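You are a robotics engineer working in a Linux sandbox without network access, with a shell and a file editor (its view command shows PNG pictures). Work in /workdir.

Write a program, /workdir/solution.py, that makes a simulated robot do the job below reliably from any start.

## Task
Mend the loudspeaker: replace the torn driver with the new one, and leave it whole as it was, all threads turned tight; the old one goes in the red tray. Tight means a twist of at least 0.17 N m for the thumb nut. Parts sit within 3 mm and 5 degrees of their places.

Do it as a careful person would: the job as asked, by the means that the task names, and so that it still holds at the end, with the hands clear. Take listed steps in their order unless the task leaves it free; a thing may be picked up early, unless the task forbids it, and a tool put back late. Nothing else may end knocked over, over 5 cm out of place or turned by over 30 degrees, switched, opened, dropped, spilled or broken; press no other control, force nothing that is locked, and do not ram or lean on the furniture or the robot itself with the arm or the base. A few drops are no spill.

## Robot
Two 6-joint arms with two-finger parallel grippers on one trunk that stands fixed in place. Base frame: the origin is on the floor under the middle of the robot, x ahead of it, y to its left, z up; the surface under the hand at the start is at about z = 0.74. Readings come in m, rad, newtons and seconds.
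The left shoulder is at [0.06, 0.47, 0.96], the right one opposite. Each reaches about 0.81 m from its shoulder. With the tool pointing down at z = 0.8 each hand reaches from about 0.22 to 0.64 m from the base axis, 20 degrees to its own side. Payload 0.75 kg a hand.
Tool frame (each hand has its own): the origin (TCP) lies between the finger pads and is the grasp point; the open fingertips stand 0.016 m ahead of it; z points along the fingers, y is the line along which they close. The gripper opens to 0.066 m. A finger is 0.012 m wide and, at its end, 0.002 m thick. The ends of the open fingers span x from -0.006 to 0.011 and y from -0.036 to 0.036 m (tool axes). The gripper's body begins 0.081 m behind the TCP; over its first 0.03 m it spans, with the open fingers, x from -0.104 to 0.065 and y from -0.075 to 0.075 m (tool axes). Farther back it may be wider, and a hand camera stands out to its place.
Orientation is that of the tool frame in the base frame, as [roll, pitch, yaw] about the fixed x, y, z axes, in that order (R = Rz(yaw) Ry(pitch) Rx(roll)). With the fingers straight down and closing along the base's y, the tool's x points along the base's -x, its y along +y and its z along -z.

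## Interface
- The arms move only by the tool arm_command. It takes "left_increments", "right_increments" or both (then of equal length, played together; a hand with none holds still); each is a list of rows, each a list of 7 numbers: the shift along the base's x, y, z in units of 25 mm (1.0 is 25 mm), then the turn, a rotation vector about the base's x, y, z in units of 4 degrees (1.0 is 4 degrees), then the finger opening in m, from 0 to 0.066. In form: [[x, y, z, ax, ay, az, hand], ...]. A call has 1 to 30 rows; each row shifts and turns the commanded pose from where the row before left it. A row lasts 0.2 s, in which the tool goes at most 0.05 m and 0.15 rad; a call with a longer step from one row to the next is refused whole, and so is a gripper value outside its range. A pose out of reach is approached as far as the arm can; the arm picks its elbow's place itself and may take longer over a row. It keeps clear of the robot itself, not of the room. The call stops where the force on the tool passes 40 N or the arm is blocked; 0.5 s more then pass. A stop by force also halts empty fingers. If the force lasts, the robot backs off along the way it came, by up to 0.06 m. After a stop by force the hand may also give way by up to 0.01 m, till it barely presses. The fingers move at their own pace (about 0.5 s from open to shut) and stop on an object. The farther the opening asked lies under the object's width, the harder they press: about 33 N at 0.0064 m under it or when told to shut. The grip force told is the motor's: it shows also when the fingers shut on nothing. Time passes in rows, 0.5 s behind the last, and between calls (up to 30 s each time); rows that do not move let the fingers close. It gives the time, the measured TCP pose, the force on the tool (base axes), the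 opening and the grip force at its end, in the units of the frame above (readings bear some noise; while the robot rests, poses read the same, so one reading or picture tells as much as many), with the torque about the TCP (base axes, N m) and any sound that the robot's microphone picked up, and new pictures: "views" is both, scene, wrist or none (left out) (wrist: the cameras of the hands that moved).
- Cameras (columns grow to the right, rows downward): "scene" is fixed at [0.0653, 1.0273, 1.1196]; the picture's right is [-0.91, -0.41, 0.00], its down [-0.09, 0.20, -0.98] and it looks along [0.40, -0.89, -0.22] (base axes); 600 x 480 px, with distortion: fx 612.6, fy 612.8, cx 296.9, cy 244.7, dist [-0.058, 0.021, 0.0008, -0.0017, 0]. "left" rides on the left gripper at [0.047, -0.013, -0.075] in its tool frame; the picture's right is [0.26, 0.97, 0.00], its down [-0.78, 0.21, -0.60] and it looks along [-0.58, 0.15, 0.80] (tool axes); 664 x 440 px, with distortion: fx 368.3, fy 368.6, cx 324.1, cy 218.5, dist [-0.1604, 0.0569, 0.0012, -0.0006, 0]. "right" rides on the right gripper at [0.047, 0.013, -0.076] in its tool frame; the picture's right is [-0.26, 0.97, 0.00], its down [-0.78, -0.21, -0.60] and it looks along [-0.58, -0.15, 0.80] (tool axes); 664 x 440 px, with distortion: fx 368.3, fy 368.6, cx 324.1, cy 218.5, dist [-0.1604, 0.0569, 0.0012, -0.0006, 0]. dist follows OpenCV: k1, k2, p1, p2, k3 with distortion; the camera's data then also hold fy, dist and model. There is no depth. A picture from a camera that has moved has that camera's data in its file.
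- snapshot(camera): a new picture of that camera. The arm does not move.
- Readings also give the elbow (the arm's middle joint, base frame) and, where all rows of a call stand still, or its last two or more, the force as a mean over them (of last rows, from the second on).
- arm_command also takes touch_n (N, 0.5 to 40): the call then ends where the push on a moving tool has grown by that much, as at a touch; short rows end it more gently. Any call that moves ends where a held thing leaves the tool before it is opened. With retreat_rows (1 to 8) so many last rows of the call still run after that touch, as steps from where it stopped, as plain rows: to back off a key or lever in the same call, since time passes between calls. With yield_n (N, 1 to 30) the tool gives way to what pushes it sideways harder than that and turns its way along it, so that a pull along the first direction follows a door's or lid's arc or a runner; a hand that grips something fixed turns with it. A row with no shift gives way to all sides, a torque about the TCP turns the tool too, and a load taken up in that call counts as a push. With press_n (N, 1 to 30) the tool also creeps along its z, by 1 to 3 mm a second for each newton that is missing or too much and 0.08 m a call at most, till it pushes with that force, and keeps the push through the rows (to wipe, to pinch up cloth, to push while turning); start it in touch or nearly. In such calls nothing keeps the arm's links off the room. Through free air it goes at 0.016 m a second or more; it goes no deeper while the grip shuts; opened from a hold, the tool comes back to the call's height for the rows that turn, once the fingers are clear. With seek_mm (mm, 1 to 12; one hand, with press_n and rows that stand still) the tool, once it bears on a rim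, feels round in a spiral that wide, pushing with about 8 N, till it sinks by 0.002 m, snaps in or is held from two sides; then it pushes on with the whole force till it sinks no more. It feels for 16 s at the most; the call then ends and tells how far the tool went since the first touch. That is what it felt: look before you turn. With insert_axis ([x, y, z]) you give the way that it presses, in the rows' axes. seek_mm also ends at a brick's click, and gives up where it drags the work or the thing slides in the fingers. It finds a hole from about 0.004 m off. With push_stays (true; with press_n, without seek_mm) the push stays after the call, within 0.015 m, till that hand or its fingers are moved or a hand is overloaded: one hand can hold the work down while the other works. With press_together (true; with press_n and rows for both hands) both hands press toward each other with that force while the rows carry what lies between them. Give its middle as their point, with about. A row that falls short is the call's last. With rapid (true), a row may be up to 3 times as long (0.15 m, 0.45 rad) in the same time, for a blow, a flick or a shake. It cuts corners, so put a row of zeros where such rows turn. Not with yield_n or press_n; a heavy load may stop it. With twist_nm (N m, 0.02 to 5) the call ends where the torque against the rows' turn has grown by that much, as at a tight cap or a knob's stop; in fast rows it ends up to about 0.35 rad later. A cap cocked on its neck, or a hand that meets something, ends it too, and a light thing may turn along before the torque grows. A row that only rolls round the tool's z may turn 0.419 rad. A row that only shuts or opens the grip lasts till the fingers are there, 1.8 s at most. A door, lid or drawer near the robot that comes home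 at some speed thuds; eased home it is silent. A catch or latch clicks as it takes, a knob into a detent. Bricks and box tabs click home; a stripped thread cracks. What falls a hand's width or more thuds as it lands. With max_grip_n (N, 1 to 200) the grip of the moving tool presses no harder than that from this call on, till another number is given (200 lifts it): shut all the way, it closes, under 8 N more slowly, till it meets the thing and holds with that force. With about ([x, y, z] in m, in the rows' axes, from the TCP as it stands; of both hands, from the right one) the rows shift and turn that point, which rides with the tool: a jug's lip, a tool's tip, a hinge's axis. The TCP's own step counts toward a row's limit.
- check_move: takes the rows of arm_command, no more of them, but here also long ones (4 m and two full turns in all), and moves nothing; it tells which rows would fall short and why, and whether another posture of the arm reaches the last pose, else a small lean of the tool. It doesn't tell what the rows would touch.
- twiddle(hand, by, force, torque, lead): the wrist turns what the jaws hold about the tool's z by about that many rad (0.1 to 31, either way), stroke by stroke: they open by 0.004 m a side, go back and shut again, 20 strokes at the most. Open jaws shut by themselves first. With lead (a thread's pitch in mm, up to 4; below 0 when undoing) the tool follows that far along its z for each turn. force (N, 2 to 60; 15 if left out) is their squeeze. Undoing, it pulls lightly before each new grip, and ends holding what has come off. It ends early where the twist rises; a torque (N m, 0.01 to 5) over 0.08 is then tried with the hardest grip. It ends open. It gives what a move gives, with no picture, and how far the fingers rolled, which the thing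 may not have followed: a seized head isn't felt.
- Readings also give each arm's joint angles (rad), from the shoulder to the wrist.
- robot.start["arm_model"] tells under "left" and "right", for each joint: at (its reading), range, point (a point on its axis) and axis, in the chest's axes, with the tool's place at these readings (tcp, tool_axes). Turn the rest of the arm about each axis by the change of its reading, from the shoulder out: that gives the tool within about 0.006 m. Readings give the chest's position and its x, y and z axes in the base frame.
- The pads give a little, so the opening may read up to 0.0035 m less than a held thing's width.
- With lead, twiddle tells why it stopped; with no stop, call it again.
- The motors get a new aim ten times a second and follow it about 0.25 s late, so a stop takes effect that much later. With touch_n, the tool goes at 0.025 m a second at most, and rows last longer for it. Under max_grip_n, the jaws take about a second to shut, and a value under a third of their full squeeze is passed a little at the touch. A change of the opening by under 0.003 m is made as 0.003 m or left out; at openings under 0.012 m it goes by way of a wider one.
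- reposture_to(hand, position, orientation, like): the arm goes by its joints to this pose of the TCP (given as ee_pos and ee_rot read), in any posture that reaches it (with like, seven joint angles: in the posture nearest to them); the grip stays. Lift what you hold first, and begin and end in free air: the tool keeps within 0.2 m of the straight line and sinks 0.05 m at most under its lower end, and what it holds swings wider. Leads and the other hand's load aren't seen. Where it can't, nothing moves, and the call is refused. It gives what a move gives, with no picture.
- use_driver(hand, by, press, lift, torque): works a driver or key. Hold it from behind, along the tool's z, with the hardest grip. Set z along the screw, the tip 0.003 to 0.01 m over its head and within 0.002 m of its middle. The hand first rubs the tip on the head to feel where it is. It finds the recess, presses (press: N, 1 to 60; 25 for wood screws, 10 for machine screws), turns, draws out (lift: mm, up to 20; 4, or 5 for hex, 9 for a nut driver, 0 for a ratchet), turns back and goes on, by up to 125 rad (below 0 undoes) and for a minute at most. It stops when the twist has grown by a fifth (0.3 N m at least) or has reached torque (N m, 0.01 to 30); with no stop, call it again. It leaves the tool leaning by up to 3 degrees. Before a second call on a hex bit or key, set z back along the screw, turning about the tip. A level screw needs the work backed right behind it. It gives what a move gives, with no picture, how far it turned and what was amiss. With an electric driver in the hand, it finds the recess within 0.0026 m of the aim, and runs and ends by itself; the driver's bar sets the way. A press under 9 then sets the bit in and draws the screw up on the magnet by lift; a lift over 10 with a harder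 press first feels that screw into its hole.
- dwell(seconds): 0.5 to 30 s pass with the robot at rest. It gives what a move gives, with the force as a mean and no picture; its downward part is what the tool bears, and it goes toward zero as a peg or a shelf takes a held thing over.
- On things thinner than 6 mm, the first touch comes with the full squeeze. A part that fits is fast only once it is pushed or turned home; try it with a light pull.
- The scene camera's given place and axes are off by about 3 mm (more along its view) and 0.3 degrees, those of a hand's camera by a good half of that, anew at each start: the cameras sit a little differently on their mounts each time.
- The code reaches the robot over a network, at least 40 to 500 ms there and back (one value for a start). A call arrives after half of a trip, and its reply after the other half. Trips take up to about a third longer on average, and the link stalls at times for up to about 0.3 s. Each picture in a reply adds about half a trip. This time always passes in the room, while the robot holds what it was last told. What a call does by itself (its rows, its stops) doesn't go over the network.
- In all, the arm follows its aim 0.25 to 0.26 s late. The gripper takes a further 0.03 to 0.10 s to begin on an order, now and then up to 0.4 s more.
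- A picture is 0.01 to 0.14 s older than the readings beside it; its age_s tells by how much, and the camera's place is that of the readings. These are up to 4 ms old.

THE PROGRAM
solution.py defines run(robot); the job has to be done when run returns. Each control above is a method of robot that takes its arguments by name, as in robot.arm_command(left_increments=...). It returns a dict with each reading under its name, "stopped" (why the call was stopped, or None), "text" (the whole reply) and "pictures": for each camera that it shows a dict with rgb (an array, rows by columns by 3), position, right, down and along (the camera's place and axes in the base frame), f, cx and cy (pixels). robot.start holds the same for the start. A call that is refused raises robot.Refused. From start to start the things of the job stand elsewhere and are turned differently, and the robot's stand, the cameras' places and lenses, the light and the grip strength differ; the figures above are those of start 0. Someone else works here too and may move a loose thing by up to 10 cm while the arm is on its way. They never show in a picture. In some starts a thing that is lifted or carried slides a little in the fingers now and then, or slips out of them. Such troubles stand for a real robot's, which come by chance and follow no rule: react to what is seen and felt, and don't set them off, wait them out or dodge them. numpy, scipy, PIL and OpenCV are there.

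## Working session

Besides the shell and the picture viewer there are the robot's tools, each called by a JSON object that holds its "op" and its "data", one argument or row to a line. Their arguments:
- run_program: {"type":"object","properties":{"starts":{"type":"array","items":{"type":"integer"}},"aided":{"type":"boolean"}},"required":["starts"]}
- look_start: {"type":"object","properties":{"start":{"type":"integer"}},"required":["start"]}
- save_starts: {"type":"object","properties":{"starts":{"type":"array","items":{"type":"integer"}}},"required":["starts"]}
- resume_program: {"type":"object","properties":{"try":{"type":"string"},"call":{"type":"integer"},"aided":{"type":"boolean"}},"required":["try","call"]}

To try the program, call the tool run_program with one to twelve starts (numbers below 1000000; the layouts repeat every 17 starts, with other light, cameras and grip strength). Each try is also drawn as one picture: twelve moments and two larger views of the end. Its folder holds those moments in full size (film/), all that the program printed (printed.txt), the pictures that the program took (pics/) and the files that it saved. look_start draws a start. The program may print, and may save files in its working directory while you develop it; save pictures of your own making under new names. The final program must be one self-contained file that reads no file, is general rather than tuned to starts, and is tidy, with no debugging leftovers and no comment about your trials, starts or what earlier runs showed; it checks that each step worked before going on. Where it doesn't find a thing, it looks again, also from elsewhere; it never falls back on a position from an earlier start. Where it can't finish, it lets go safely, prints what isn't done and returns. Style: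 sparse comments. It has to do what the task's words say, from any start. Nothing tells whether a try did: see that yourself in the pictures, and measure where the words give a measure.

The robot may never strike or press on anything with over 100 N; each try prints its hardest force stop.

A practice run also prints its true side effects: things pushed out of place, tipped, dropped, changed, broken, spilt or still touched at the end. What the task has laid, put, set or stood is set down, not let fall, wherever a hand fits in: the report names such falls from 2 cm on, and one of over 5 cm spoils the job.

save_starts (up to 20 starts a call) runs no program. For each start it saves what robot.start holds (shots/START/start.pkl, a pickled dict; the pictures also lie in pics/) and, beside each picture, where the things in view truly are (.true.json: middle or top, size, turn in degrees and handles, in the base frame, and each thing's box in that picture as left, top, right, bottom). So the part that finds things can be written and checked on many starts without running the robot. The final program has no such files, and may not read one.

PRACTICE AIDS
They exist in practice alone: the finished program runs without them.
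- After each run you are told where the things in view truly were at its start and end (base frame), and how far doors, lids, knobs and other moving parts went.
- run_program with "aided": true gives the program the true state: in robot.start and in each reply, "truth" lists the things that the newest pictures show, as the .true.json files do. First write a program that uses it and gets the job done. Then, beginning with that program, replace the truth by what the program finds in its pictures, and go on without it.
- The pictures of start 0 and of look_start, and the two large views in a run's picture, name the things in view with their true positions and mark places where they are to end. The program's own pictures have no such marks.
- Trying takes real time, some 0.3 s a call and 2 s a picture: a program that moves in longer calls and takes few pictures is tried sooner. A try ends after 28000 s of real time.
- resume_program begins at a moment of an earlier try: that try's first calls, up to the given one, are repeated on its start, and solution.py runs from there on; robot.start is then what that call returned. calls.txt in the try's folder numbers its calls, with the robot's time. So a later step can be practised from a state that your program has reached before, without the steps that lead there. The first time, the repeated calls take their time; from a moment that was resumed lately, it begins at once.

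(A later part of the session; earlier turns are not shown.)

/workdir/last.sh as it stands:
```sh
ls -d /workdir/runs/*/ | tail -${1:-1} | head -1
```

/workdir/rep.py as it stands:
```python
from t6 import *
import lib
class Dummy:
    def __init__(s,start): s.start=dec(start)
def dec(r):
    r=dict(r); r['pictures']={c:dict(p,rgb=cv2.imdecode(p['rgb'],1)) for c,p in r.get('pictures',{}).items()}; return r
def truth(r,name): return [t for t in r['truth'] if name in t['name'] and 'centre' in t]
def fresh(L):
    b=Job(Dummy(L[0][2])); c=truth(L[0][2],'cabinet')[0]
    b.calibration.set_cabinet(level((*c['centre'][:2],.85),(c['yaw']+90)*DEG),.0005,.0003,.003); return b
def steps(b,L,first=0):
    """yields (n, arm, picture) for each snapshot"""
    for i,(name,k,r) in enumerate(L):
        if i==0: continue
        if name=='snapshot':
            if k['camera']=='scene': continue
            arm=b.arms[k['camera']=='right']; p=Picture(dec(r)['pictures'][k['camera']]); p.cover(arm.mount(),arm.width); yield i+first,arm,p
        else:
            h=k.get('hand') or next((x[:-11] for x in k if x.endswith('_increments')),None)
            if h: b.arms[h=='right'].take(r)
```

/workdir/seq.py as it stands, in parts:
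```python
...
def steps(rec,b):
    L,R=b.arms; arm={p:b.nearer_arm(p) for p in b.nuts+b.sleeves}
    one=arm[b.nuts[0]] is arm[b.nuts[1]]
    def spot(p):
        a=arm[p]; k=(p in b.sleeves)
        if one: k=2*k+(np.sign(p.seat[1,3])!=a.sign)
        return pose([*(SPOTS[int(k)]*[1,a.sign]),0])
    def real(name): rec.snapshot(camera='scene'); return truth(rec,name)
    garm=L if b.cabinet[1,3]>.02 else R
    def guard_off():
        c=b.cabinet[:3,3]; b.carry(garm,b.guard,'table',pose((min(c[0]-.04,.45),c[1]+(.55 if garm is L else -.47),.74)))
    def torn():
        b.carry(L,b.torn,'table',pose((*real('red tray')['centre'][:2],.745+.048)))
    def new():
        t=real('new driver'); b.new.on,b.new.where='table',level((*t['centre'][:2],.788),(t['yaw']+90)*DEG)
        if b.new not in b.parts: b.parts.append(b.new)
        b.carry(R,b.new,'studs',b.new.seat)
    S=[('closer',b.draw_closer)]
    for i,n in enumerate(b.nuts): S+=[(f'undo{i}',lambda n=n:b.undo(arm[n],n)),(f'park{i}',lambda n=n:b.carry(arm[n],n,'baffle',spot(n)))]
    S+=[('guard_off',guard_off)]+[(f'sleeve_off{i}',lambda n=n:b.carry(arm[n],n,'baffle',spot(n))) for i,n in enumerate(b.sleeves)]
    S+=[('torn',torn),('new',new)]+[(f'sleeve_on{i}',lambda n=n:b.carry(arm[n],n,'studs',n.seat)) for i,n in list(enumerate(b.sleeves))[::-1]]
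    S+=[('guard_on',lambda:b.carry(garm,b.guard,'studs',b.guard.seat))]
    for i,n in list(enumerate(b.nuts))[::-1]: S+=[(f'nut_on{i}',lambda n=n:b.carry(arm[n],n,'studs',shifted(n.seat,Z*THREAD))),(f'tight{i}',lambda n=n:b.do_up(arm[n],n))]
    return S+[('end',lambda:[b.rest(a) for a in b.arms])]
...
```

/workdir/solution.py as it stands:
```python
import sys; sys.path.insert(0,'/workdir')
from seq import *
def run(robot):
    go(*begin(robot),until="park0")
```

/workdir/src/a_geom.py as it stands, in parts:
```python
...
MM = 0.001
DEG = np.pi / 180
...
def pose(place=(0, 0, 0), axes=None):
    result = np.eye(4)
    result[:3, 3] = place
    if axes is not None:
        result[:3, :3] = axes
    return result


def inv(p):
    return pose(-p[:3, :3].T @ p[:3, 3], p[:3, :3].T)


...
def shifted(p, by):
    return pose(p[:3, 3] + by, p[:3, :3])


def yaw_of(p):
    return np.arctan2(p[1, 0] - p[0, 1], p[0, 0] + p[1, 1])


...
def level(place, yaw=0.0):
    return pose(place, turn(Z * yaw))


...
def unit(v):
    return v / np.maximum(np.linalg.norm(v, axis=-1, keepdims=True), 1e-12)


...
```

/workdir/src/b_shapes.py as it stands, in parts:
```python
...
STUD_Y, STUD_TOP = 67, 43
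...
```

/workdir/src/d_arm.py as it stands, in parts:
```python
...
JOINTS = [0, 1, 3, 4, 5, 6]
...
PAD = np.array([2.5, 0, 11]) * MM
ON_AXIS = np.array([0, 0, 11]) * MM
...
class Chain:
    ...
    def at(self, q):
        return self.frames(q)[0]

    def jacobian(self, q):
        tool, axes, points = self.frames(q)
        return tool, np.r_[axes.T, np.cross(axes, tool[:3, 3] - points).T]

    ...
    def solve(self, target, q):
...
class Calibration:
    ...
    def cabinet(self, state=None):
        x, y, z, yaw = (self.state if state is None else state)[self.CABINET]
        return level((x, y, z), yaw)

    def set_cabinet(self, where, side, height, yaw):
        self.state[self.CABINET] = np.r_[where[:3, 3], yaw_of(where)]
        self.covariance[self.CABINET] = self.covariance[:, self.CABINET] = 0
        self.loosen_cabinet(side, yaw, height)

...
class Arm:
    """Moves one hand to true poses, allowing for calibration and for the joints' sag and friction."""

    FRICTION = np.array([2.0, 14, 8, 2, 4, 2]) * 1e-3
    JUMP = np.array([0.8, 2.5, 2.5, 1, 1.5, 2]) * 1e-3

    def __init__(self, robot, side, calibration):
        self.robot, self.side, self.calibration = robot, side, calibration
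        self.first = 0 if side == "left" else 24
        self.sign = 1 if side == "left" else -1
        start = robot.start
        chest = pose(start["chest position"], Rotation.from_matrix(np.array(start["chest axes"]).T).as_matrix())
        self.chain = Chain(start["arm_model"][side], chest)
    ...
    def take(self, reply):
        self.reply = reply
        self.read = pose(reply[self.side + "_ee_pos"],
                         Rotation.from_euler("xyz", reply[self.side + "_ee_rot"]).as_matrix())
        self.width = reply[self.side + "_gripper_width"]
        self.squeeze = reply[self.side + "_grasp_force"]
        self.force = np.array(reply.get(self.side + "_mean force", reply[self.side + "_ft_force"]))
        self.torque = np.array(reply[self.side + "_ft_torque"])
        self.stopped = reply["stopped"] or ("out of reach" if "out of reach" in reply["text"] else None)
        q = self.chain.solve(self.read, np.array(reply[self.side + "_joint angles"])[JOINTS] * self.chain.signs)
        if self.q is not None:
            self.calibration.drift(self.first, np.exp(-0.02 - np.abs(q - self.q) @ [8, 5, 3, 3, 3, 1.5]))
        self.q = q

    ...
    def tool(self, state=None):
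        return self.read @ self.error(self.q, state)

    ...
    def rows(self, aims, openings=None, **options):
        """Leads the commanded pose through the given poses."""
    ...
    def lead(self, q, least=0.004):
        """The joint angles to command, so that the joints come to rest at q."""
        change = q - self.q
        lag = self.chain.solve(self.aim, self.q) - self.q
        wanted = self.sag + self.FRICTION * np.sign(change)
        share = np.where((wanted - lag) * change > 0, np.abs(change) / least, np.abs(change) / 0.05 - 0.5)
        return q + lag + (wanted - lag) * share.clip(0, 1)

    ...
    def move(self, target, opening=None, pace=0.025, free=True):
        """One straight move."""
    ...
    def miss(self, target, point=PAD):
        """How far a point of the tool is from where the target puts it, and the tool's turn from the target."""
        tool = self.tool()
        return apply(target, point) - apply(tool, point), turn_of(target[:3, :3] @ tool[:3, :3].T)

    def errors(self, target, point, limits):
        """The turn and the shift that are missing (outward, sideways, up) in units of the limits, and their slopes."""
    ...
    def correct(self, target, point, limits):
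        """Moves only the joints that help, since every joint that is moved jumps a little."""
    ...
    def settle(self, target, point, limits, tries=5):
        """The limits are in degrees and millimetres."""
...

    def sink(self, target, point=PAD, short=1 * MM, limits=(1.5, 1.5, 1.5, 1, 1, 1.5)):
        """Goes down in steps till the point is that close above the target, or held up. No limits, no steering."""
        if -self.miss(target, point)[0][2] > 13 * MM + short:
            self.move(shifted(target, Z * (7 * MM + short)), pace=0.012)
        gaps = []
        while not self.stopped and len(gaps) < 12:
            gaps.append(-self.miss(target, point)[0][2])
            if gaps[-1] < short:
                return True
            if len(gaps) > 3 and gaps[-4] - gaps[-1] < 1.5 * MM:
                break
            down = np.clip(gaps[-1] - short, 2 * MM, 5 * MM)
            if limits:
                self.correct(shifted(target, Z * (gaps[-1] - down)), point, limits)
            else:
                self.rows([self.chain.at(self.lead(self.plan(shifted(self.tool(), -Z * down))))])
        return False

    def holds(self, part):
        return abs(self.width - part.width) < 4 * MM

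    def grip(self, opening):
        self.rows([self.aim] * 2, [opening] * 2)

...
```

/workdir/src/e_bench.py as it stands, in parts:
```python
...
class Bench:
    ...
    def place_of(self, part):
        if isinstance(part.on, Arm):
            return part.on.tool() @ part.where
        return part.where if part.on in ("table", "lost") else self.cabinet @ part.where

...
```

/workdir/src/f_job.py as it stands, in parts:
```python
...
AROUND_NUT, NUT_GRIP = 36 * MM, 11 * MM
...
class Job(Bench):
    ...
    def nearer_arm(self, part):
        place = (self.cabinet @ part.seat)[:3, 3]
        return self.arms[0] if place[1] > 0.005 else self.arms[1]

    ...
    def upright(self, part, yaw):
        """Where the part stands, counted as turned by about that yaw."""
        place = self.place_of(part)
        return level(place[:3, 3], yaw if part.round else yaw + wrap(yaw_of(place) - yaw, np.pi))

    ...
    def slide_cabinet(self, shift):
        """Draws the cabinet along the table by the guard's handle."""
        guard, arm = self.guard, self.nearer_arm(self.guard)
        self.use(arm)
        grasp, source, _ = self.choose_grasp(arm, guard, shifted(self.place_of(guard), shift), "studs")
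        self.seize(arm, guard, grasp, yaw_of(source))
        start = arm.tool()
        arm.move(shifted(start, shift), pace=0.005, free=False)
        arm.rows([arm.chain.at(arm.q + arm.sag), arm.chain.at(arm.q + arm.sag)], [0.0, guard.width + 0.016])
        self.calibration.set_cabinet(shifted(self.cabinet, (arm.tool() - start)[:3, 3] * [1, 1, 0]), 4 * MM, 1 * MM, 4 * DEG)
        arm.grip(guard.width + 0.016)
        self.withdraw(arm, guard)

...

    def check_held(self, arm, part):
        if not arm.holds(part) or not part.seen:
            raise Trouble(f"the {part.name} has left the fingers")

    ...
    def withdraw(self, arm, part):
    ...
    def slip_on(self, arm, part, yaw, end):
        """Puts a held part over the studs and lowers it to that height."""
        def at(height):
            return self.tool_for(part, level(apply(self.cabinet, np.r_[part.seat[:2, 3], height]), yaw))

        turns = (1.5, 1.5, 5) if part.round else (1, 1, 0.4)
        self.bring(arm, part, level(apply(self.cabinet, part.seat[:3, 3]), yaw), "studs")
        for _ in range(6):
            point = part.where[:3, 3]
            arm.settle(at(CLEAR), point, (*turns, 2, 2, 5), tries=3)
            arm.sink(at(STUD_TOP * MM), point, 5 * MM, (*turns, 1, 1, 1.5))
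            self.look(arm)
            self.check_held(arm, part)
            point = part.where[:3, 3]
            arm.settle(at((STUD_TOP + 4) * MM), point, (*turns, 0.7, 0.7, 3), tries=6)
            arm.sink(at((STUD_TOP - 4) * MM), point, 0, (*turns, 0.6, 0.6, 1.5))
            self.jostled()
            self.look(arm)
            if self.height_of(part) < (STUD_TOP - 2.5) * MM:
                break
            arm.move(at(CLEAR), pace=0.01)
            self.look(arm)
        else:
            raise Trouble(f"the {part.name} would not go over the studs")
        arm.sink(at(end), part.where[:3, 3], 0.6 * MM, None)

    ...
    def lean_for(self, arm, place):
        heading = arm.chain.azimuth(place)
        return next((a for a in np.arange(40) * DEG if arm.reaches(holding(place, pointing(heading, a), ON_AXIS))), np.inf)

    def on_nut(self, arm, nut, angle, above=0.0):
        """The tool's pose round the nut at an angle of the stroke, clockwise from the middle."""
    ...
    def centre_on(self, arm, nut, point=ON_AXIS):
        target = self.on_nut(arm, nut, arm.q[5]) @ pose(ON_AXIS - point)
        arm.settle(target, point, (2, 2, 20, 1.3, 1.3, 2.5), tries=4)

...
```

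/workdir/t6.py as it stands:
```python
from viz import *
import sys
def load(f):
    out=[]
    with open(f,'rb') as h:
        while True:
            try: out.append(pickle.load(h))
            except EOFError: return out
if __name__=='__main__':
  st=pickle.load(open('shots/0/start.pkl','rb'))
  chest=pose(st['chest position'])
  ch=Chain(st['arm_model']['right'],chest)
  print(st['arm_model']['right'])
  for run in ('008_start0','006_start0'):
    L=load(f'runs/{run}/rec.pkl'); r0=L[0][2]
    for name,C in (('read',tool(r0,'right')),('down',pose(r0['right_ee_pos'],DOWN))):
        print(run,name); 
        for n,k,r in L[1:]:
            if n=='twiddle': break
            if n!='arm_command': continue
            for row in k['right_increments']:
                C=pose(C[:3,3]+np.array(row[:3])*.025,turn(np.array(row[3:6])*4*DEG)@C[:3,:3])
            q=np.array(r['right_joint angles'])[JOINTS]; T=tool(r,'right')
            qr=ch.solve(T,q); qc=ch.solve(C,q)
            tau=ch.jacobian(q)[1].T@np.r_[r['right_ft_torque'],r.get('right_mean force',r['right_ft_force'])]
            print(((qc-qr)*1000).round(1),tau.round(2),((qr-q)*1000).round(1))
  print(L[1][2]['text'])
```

```bash
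cd /workdir; cat runs/007_start0/solution.py | head -50; ls runs/007_start0; head -c 5000 runs/007_start0/printed.txt
```

```text
import sys; sys.path.insert(0,'/workdir')
from harness import *
def run(robot):
    cal=Calibration(); arm=Arm(robot,'right',cal); ch=arm.chain
    Q=lambda: ch.solve(arm.read,arm.q)
    for place,R in(([.41,-.1,.93],pointing(.8)),([.40,-.3,.86],pointing(.4,.2))):
        arm.move(pose(place,R)); q0=Q(); say('arrived',(q0*1000).round(1))
        for t in(.5,1,3):
            arm.call('dwell',seconds=t); say('  dwell',t,((Q()-q0)*1000).round(1))
        q0=Q(); qc=q0.copy()
        for j,st in((0,1),(1,4),(2,3),(3,2),(4,2),(5,1.5)):
            o=[]
            for s in [1]*12+[-1]*18+[1]*6:
                qn=qc.copy(); qn[j]+=s*st/1000
                arm.rows([ch.at(qc),ch.at(qn)],[.066]); qc=qn; o.append((Q()-q0)*1000)
            o=np.array(o); say('joint',j,'step',st,' '.join('%.1f'%v for v in o[:,j]),'| others range',np.ptp(o,axis=0).round(1))
calls.txt
film
film.png
log.txt
pics
printed.txt
solution.py
```

```bash
cd /workdir; cat runs/007_start0/log.txt | cut -c1-330 | grep -v "^  #"; python3 - <<'E'
from rep import *
L=load('runs/020_start8/rec.pkl'); r=L[60][2]; print({k:v for k,v in r.items() if k.startswith('right')})
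E
```

```text
arrived [ 806.2  577.1 1172.2   13.  1404.9    5.7]
  dwell 0.5 [-0.1  0.8 -1.4 -0.   0.6 -0.1]
  dwell 1 [-0.2  1.1 -2.2 -0.   0.1 -0.2]
  dwell 3 [-0.2  4.2 -5.8 -0.   0.7 -0.2]
joint 0 step 1 -0.1 0.0 -0.0 -0.2 -0.1 0.0 2.8 4.1 4.1 6.0 6.5 6.4 6.4 6.5 6.5 6.5 6.5 6.5 6.5 6.4 3.9 3.7 3.7 1.8 -0.5 -0.9 -0.0 -0.0 -0.4 -1.7 -2.0 -2.9 -3.1 -3.1 -3.1 -2.9 | others range [ 9.6  9.5 15.   6.1  7.6  7.3]
joint 1 step 4 7.3 8.9 12.8 17.3 22.3 26.0 33.9 34.3 37.0 41.2 47.0 47.3 47.4 49.5 49.3 50.0 49.7 49.0 49.5 47.8 47.3 44.4 33.6 32.1 26.5 26.1 24.7 23.9 15.6 12.6 12.4 11.3 10.2 10.5 9.8 11.1 | others range [ 3.4 42.7 13.9  5.1 15.2  3.4]
joint 2 step 3 -8.8 -9.1 -3.0 1.2 5.8 6.5 6.4 8.1 13.6 14.5 21.7 26.9 27.8 26.7 21.5 13.4 12.7 14.2 10.9 10.4 -1.0 -4.1 -4.2 -9.7 -16.3 -17.0 -24.9 -24.7 -25.4 -22.1 -23.5 -27.1 -26.9 -17.3 -14.8 -12.7 | others range [ 3.1  3.  54.9  6.3 13.3  2.7]
joint 3 step 2 -4.1 -0.0 3.1 5.1 5.1 10.1 10.1 12.2 12.2 19.3 19.3 19.3 19.3 19.3 19.3 19.3 15.2 12.2 12.2 5.0 7.1 7.1 7.1 7.1 -2.1 -2.1 -2.0 -8.1 -9.2 -9.2 -9.2 -9.2 -9.2 -9.2 -2.1 -2.1 | others range [ 1.4  3.6  8.5 28.5  9.2  3.8]
joint 4 step 2 8.6 7.6 5.3 5.8 7.8 9.4 9.2 8.8 10.4 19.3 24.3 21.9 22.2 22.7 24.4 25.1 22.8 22.8 21.3 20.6 21.0 6.0 6.0 6.4 3.5 4.2 6.0 -1.4 -0.7 -0.3 -0.7 -3.6 -3.9 -3.6 -4.2 -5.1 | others range [ 1.3  3.2 12.6  2.1 30.2  3.4]
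joint 5 step 1.5 -3.8 -3.8 2.1 2.1 2.1 2.1 1.9 2.1 6.8 6.7 6.8 13.7 13.7 13.7 13.7 13.7 6.8 6.8 6.8 6.8 6.8 6.8 4.1 3.9 3.9 -4.0 -4.0 -4.0 -3.9 -9.8 -9.8 -9.8 -9.8 -10.9 -4.9 -4.9 | others range [ 0.9  2.6  8.5  2.   9.8 24.6]
arrived [ 469.2  136.4 2102.4  -20.1  698.    84.8]
  dwell 0.5 [-0.1 -0.6  0.4  0.   0.2 -0.2]
  dwell 1 [ 0.  -0.8  0.7  0.   0.1  0. ]
  dwell 3 [ 0.  -1.9  1.4  0.   0.5 -0. ]
joint 0 step 1 0.1 0.1 0.1 0.2 2.9 2.7 5.1 5.6 5.8 5.7 5.9 8.9 8.9 8.9 8.9 6.9 6.9 4.6 4.9 4.9 4.6 4.6 4.6 1.8 1.5 -0.2 -1.3 -2.4 -2.4 -2.4 -1.4 -0.9 -2.0 -2.3 -2.3 -2.3 | others range [11.3  4.9  2.2  7.2  6.1 16.7]
joint 1 step 4 -4.7 -5.3 -3.1 -0.9 4.2 5.8 12.1 15.2 17.3 19.7 28.9 29.4 29.2 29.5 29.5 29.7 29.5 29.5 27.7 26.8 16.7 15.5 12.5 6.5 5.2 -0.3 -4.4 -8.5 -11.6 -15.2 -15.3 -15.0 -16.6 -16.3 -15.2 -15.5 | others range [ 5.3 46.3  5.8 12.6  6.6 16.4]
joint 2 step 3 4.5 8.6 10.5 11.1 10.5 11.4 17.9 18.9 25.5 25.3 28.9 33.1 32.2 32.2 31.3 29.7 23.5 21.8 20.3 19.7 13.1 10.9 9.2 6.3 1.9 -0.5 -0.8 -1.4 -6.8 -11.9 -12.2 -10.7 -9.3 -8.2 -1.0 0.1 | others range [ 2.1  6.4 45.4  4.1  7.5  7.1]
joint 3 step 2 2.0 1.7 7.4 7.2 7.6 7.9 7.9 17.3 17.3 17.3 16.4 22.4 22.6 22.7 22.7 11.8 11.0 12.8 12.9 10.5 10.5 10.5 -3.5 -3.7 -3.9 -3.9 0.7 0.7 -14.8 -14.8 -14.8 -14.8 -4.9 -4.8 -1.0 -1.0 | others range [ 3.2  2.3  4.1 37.5  6.9 16.2]
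joint 4 step 2 -4.2 -4.3 -1.5 -1.5 -2.0 0.7 4.2 4.2 3.7 7.1 6.6 11.1 10.8 13.6 14.0 14.4 16.0 8.3 6.0 5.9 5.6 5.6 5.9 -5.1 -5.5 -5.5 -5.5 -5.5 -10.5 -10.5 -10.9 -14.5 -13.0 -11.7 -12.1 -12.2 | others range [ 5.2  1.8  6.1 14.  30.5 24.6]
joint 5 step 1.5 -9.1 4.4 3.9 3.9 3.9 6.5 6.6 15.9 16.0 16.0 15.7 15.8 15.7 16.0 16.0 13.3 13.3 13.1 6.3 6.1 6.1 7.5 7.5 4.0 -3.3 -3.6 -3.4 -3.4 -3.4 -11.7 -11.7 -11.9 1.1 1.1 1.4 1.4 | others range [ 3.3  1.5  2.6  7.  11.9 28. ]
{'right_ee_pos': [0.4913, -0.0341, 0.9099], 'right_ee_rot': [-3.084, 0.231, -2.358], 'right_ft_force': [5.0, 6.7, 0.0], 'right_ft_torque': [-0.01, 0.04, -0.02], 'right_gripper_width': 0.0365, 'right_grasp_force': 0.0, 'right_joint angles': [0.812, 0.873, 0.0, 0.709, -0.066, 1.333, 0.042], 'right_elbow': [0.245, -0.276, 1.1069], "right joints allow a turn about the tool's z of": [2.967, -2.967]}
```

```bash
cd /workdir; cat > ed.py <<'E'
def sub(f,a,b,n=1):
    s=open(f).read(); assert a in s,(f,a); open(f,'w').write(s.replace(a,b,n))
def between(f,a,b,new):
    s=open(f).read(); i=s.index(a); j=s.index(b,i) if b else len(s); open(f,'w').write(s[:i]+new+s[j:])
A,B,C,D,E,J=['src/'+n for n in('a_geom.py','b_shapes.py','c_vision.py','d_arm.py','e_bench.py','f_job.py')]
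E
python3 - <<'E'
from ed import *
sub(D,'[0.8, 2.5, 2.5, 1, 1.5, 2]','[1.2, 2.5, 4, 3, 3, 3]')
sub(D,'''        q = self.chain.solve(self.read, np.array(reply[self.side + "_joint angles"])[JOINTS] * self.chain.signs)
''','''        q = np.array(reply[self.side + "_joint angles"])[JOINTS] * self.chain.signs
        q = self.chain.solve(self.read, q)
''')
between(D,'    def sink(self','    def holds','''    def rise(self):
        """The joint change, and the tool's shift, for each metre that the shoulder alone lifts the tool."""
        way = self.chain.jacobian(self.q)[1][3:, 1]
        return np.eye(6)[1] / way[2], way / way[2]

    def sink(self, target, point=PAD, short=1 * MM, limits=(2, 2, 2, 1.2, 1.2, 1.5)):
        """Goes down in steps till the point is that close above the target, or held up. No limits, no steering."""
        if -self.miss(target, point)[0][2] > 13 * MM + short:
            self.move(shifted(target, self.rise()[1] * (7 * MM + short)), pace=0.012)
        gaps = []
        while not self.stopped and len(gaps) < 12:
            gaps.append(-self.miss(target, point)[0][2])
            if gaps[-1] < short:
                return True
            if len(gaps) > 3 and gaps[-4] - gaps[-1] < 1.5 * MM:
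                break
            down, (joints, way) = np.clip(gaps[-1] - short, 2 * MM, 4 * MM), self.rise()
            if limits and np.abs(self.errors(shifted(target, way * gaps[-1]), point, limits)[0][2:]).max() > 1:
                self.correct(shifted(target, way * (gaps[-1] - down)), point, limits)
            else:
                self.rows([self.chain.at(self.lead(self.q - joints * down, least=0.001))])
        return False

''')
between(J,'        start = arm.tool()\n        arm.move(shifted(start, shift)','    def check_held','''        start, moved = arm.tool(), np.zeros(3)
        for _ in range(12):
            if moved @ unit(shift) > np.linalg.norm(shift) - 2 * MM or moved[2] > 4 * MM or arm.stopped:
                break
            arm.rows([shifted(arm.aim, unit(shift) * step * MM) for step in (3, 6)])
            moved = (arm.tool() - start)[:3, 3]
        eased = arm.chain.at(arm.q + arm.sag)
        arm.rows([eased] * 3)
        arm.grip(guard.width + 0.016)
        self.calibration.set_cabinet(shifted(self.cabinet, moved * [1, 1, 0]), 5 * MM, 1 * MM, 4 * DEG)
        self.withdraw(arm, guard)

    def draw_closer(self):
        """Brings the nuts so near that a hand can turn them almost upright. Along a diagonal the cabinet doesn't tip."""
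        for nut in self.nuts:
            arm = self.nearer_arm(nut)
            place, way = self.place_of(nut)[:3, 3] + Z * NUT_GRIP, unit(np.array([-1, arm.sign, 0]))
            if self.lean_for(arm, place) > 5 * DEG:
                distance = next((d for d in np.arange(36) * MM if self.lean_for(arm, place + d * way) <= 2 * DEG), 0.036)
                self.slide_cabinet(way * distance)

''')
sub(J,'''        target = self.on_nut(arm, nut, arm.q[5]) @ pose(ON_AXIS - point)
''','''        target = self.on_nut(arm, nut, 0)
        target = target @ level((0, 0, 0), yaw_of(inv(target) @ arm.tool())) @ pose(ON_AXIS - point)
''')
sub(J,'(2, 2, 20, 1.3, 1.3, 2.5)','(2, 2, 5, 1.4, 1.4, 3)')
sub(J,'arm.settle(at((STUD_TOP + 4) * MM), point,','arm.settle(shifted(at(STUD_TOP * MM), arm.rise()[1] * 4 * MM), point,')
sub(J,'arm.sink(at((STUD_TOP - 4) * MM), point, 0, (*turns, 0.6, 0.6, 1.5))','arm.sink(at(STUD_TOP * MM), point, -4 * MM, (*turns, 0.9, 0.9, 1.5))')
sub(J,'arm.sink(at(STUD_TOP * MM), point, 5 * MM, (*turns, 1, 1, 1.5))','arm.sink(at(STUD_TOP * MM), point, 6 * MM, (*turns, 1.2, 1.2, 1.5))')
sub(J,'''        return self.arms[0] if place[1] > 0.005 else self.arms[1]''','''        return min(self.arms, key=lambda arm: np.linalg.norm(place - arm.chain.shoulder) + 0.005 * arm.sign)''')
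sub('seq.py',"L,R=b.arms; arm={p:b.nearer_arm(p) for p in b.nuts+b.sleeves}","L,R=b.arms; arm=b.__dict__.setdefault('_arm',{p:b.nearer_arm(p) for p in b.nuts+b.sleeves})")
sub('seq.py',"garm=L if b.cabinet[1,3]>.02 else R","garm=b.__dict__.setdefault('_g',L if b.cabinet[1,3]>.02 else R)")
E
python3 build.py; sed -i 's/^    go(.*/    go(*begin(robot))/' solution.py
```

```text
(no output)
```

{"op": "run_program", "data": {
  "starts": [1],
  "aided": true
}}

```text
start 1: the program crashed; ended at 24 s after 22 calls; force stops 0; side effects: mo guard is still touched; picture: runs/021_start1/film.png
truly, at the start (base frame, m): new driver middle [0.432, -0.281, 0.774], turned -102.0 degrees; spacer sleeve middle [0.46, 0.017, 0.865], turned -90.0 degrees; spacer sleeve middle [0.46, -0.117, 0.865], turned -90.0 degrees; speaker guard middle [0.46, -0.05, 0.885], turned -90.0 degrees; thumb nut middle [0.46, 0.017, 0.888], turned -90.0 degrees; thumb nut middle [0.46, -0.117, 0.888], turned -90.0 degrees; torn driver middle [0.46, -0.05, 0.836], turned -90.0 degrees; red tray top [0.409, 0.248, 0.745], turned -99.0 degrees; loudspeaker cabinet middle [0.46, -0.05, 0.816], turned -90.0 degrees; red tray middle [0.409, 0.248, 0.754], turned -99.0 degrees
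truly, at the end (base frame, m): new driver middle [0.432, -0.281, 0.774], turned -102.0 degrees; spacer sleeve middle [0.46, 0.021, 0.865], turned -92.0 degrees; spacer sleeve middle [0.456, -0.113, 0.868], turned -92.0 degrees; speaker guard middle [0.458, -0.045, 0.887], turned -92.0 degrees; thumb nut middle [0.46, 0.022, 0.888], turned -91.0 degrees; thumb nut middle [0.456, -0.112, 0.891], turned -92.0 degrees; torn driver middle [0.458, -0.046, 0.838], turned -92.0 degrees; red tray top [0.409, 0.248, 0.745], turned -99.0 degrees; loudspeaker cabinet middle [0.458, -0.047, 0.818], turned -92.0 degrees; red tray middle [0.409, 0.248, 0.754], turned -99.0 degrees; fittings tray middle [0.425, -0.15, 0.578], turned -90.0 degrees; valve tray middle [0.425, 0.145, 0.579], turned -90.0 degrees
Traceback (most recent call last):
  File "solution.py", line 4, in run
    go(*begin(robot))
    ~~^^^^^^^^^^^^^^^
  File "/workdir/seq.py", line 30, in go
    try: f()
         ~^^
  File "/workdir/lib.py", line 1194, in draw_closer
    self.slide_cabinet(way * distance)
    ~~~~~~~~~~~~~~~~~~^^^^^^^^^^^^^^^^
  File "/workdir/lib.py", line 1182, in slide_cabinet
    arm.rows([eased] * 3)
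    ~~~~~~~~^^^^^^^^^^^^^
  File "/workdir/lib.py", line 796, in rows
    self.call("arm_command", **{self.side + "_increments": np.array(steps[at:at + 30]).tolist()},
    ~~~~~~~~~^^^^^^^^^^^^^^^^^^^^^^^^^^^^^^^^^^^^^^^^^^^^^^^^^^^^^^^^^^^^^^^^^^^^^^^^^^^^^^^^^^^^
  File "/workdir/lib.py", line 786, in call
    self.take(getattr(self.robot, control)(**arguments))
              ~~~~~~~~~~~~~~~~~~~~~~~~~~~~^^^^^^^^^^^^^
  File "/workdir/harness.py", line 16, in call
    t0=time.time(); r=getattr(s.r,name)(**k); s.wall[name]=s.wall.get(name,0)+time.time()-t0; s.n+=1; s.dump(name,k,r); s.last=r
                      ~~~~~~~~~~~~~~~~~^^^^^
Refused: row 1 steps farther than a row can; nothing moved
```

```bash
cd /workdir; cat > sm.sh <<'E'
grep "====\|CHECK\|TROUBLE\|grasp\|stopped\|TRUTH\|^the \|found\|out of reach" $(sh /workdir/last.sh $1)log.txt | grep -v "^===== " | sed "s/ T\[.*\] w/ w/; s/{'repost.*//; s/{'arm_c.*//" | cut -c1-190
E
sh sm.sh
```

```text
--- grasp guard right lean 8 rel -0 headings -0 -0 gaps 20.0 13.3 0.0s
```

```bash
cd /workdir && ls && wc -l src/*.py seq.py harness.py && cat last.sh lg.sh sm.sh && sh lg.sh | tail -40 | cut -c1-220
```

```text
__pycache__
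build.py
dev.py
ed.py
geo0.py
harness.py
kin0.py
last.sh
lg.sh
lib.py
mont.py
pics
rep.py
runs
seq.py
shots
sm.sh
solution.py
src
start0
t1.py
t10.py
t2.py
t3.py
t4.py
t5.py
t6.py
t7.py
t8.py
t9.py
tab.py
v
viz.py
   80 src/a_geom.py
  224 src/b_shapes.py
  285 src/c_vision.py
  340 src/d_arm.py
  110 src/e_bench.py
  365 src/f_job.py
   32 seq.py
   80 harness.py
 1516 total
ls -d /workdir/runs/*/ | tail -${1:-1} | head -1
# usage: lg.sh [n-th last]   compact log
cat $(sh /workdir/last.sh $1)log.txt | sed 's/ T\[.*\] w/ w/; s/ dq \[.*//; s/arm_ //' | cut -c1-210
grep "====\|CHECK\|TROUBLE\|grasp\|stopped\|TRUTH\|^the \|found\|out of reach" $(sh /workdir/last.sh $1)log.txt | grep -v "^===== " | sed "s/ T\[.*\] w/ w/; s/{'repost.*//; s/{'arm_c.*//" | cut -c1-190
===== closer
  #1 t3 repo l n1 d[0 0 0] r0  -> [ 269.2  399.9 1025.2] F[ 2.3 -1.   2. ] w66.0 g0
--- grasp guard right lean 8 rel -0 headings -0 -0 gaps 20.0 13.3 0.0s
  #2 t4 repo r n1 d[0 0 0] r0  -> [ 354.8 -220.2 1026.4] F[-0.7  0.2 -0.3] w66.0 g0
  #3 t6 r n8 d[ 106.3  171.5 -100. ] r8  -> [460.9 -51.1 929.3] F[-4.  -5.  -1.2] w47.1 g0
      miss [0.9 0.7 1.9] [-0.  -0.5  0. ]
  look #4 r 2.2s cab 0.75/120 jump [ 0.87  1.61  2.33 |  -3.90   0.50  -0.07] ln:0.69/148 rn:0.71/117 rs:0.38/12 gg:0.68/1000 td:0.73/445
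  #5 t8 r n1 d[ 0.4 -0.6 -0.6] r3  -> [459.9 -49.6 928.7] F[-2.  -2.   0.4] w47.1 g0
      corr [ 1.7  0.   2.4 -0.8  1.8  0. ] > [ 0.3 -0.2 -0.1 -1.1 -0.2  0.8] cmd [-12.  -0.   0.  32.  -0. -52.] got [ -7.  -0.   1.  29.  -4. -48.] lag [ -2.  -9. -17.   1.   3.  -0.]
    sink from [ -0.6  -0.9 -28.3]
  #6 t9 r n2 d[-0.4 -0.5 -9.8] r1  -> [459.  -49.7 905.4] F[5.6 5.7 0.3] w43.0 g0
      miss [-0.  -0.8  3.5] [ 0.1 -0.2 -0.1]
  #7 t9 r n1 d[ -1.1  -1.2 -23.1] r2  -> [459.2 -49.9 902. ] F[1.2 0.9 1.6] w43.0 g0
  #8 t10 r n1 d[-0.1 -0.1 -2. ] r0  -> [458.9 -50.2 898. ] F[-0.4  0.4  0.6] w43.0 g0
    sink True [ 0.5 -0.4  2.5]
  #9 t11 r n2 d[0. 0. 0.] r0  -> [458.7 -50.1 897.9] F[-2.8 -2.8  0.2] w30.9 g34
  #10 t12 r n2 d[-4.2  4.2  0. ] r0  -> [458.7 -50.  897.9] F[-2.6 -5.2  0.3] w30.9 g33
  #11 t13 r n2 d[-4.2  4.2  0. ] r0  -> [458.6 -50.  897.9] F[-2.5 -6.2 -0.5] w30.9 g32
  #12 t14 r n2 d[-4.2  4.2  0. ] r0  -> [458.6 -49.9 897.9] F[-2.3 -5.4  1.3] w30.9 g33
  #13 t16 r n2 d[-4.2  4.2  0. ] r0  -> [458.5 -49.7 897.9] F[-3.4 -9.9  2.5] w31.1 g33
  #14 t16 r n2 d[-4.2  4.2  0. ] r0  -> [458.5 -49.8 897.9] F[ -2.2 -10.8   1.5] w31.1 g33
  #15 t18 r n2 d[-4.2  4.2  0. ] r0  -> [458.4 -49.3 898.1] F[ -0.3 -11.3   2.3] w31.1 g33
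  #16 t19 r n2 d[-4.2  4.2  0. ] r0  -> [458.5 -48.3 898.3] F[ -1.  -12.4   4.1] w31.1 g33
  #17 t20 r n2 d[-4.2  4.2  0. ] r0  -> [458.3 -47.8 898.5] F[ -1.  -13.1   2.2] w31.1 g34
  #18 t21 r n2 d[-4.2  4.2  0. ] r0  -> [458.1 -47.5 898.8] F[ -1.1 -14.6   3.3] w31.1 g33
  #19 t22 r n2 d[-4.2  4.2  0. ] r0  -> [457.9 -47.  899. ] F[ -0.1 -15.4   4.2] w31.1 g33
  #20 t23 r n2 d[-4.2  4.2  0. ] r0  -> [456.4 -44.6 899.4] F[ -0.7 -17.    4.9] w31.1 g33
  #21 t24 r n2 d[-4.2  4.2  0. ] r0  -> [456.1 -44.1 899.5] F[ -0.3 -17.6   4.7] w31.1 g32
```

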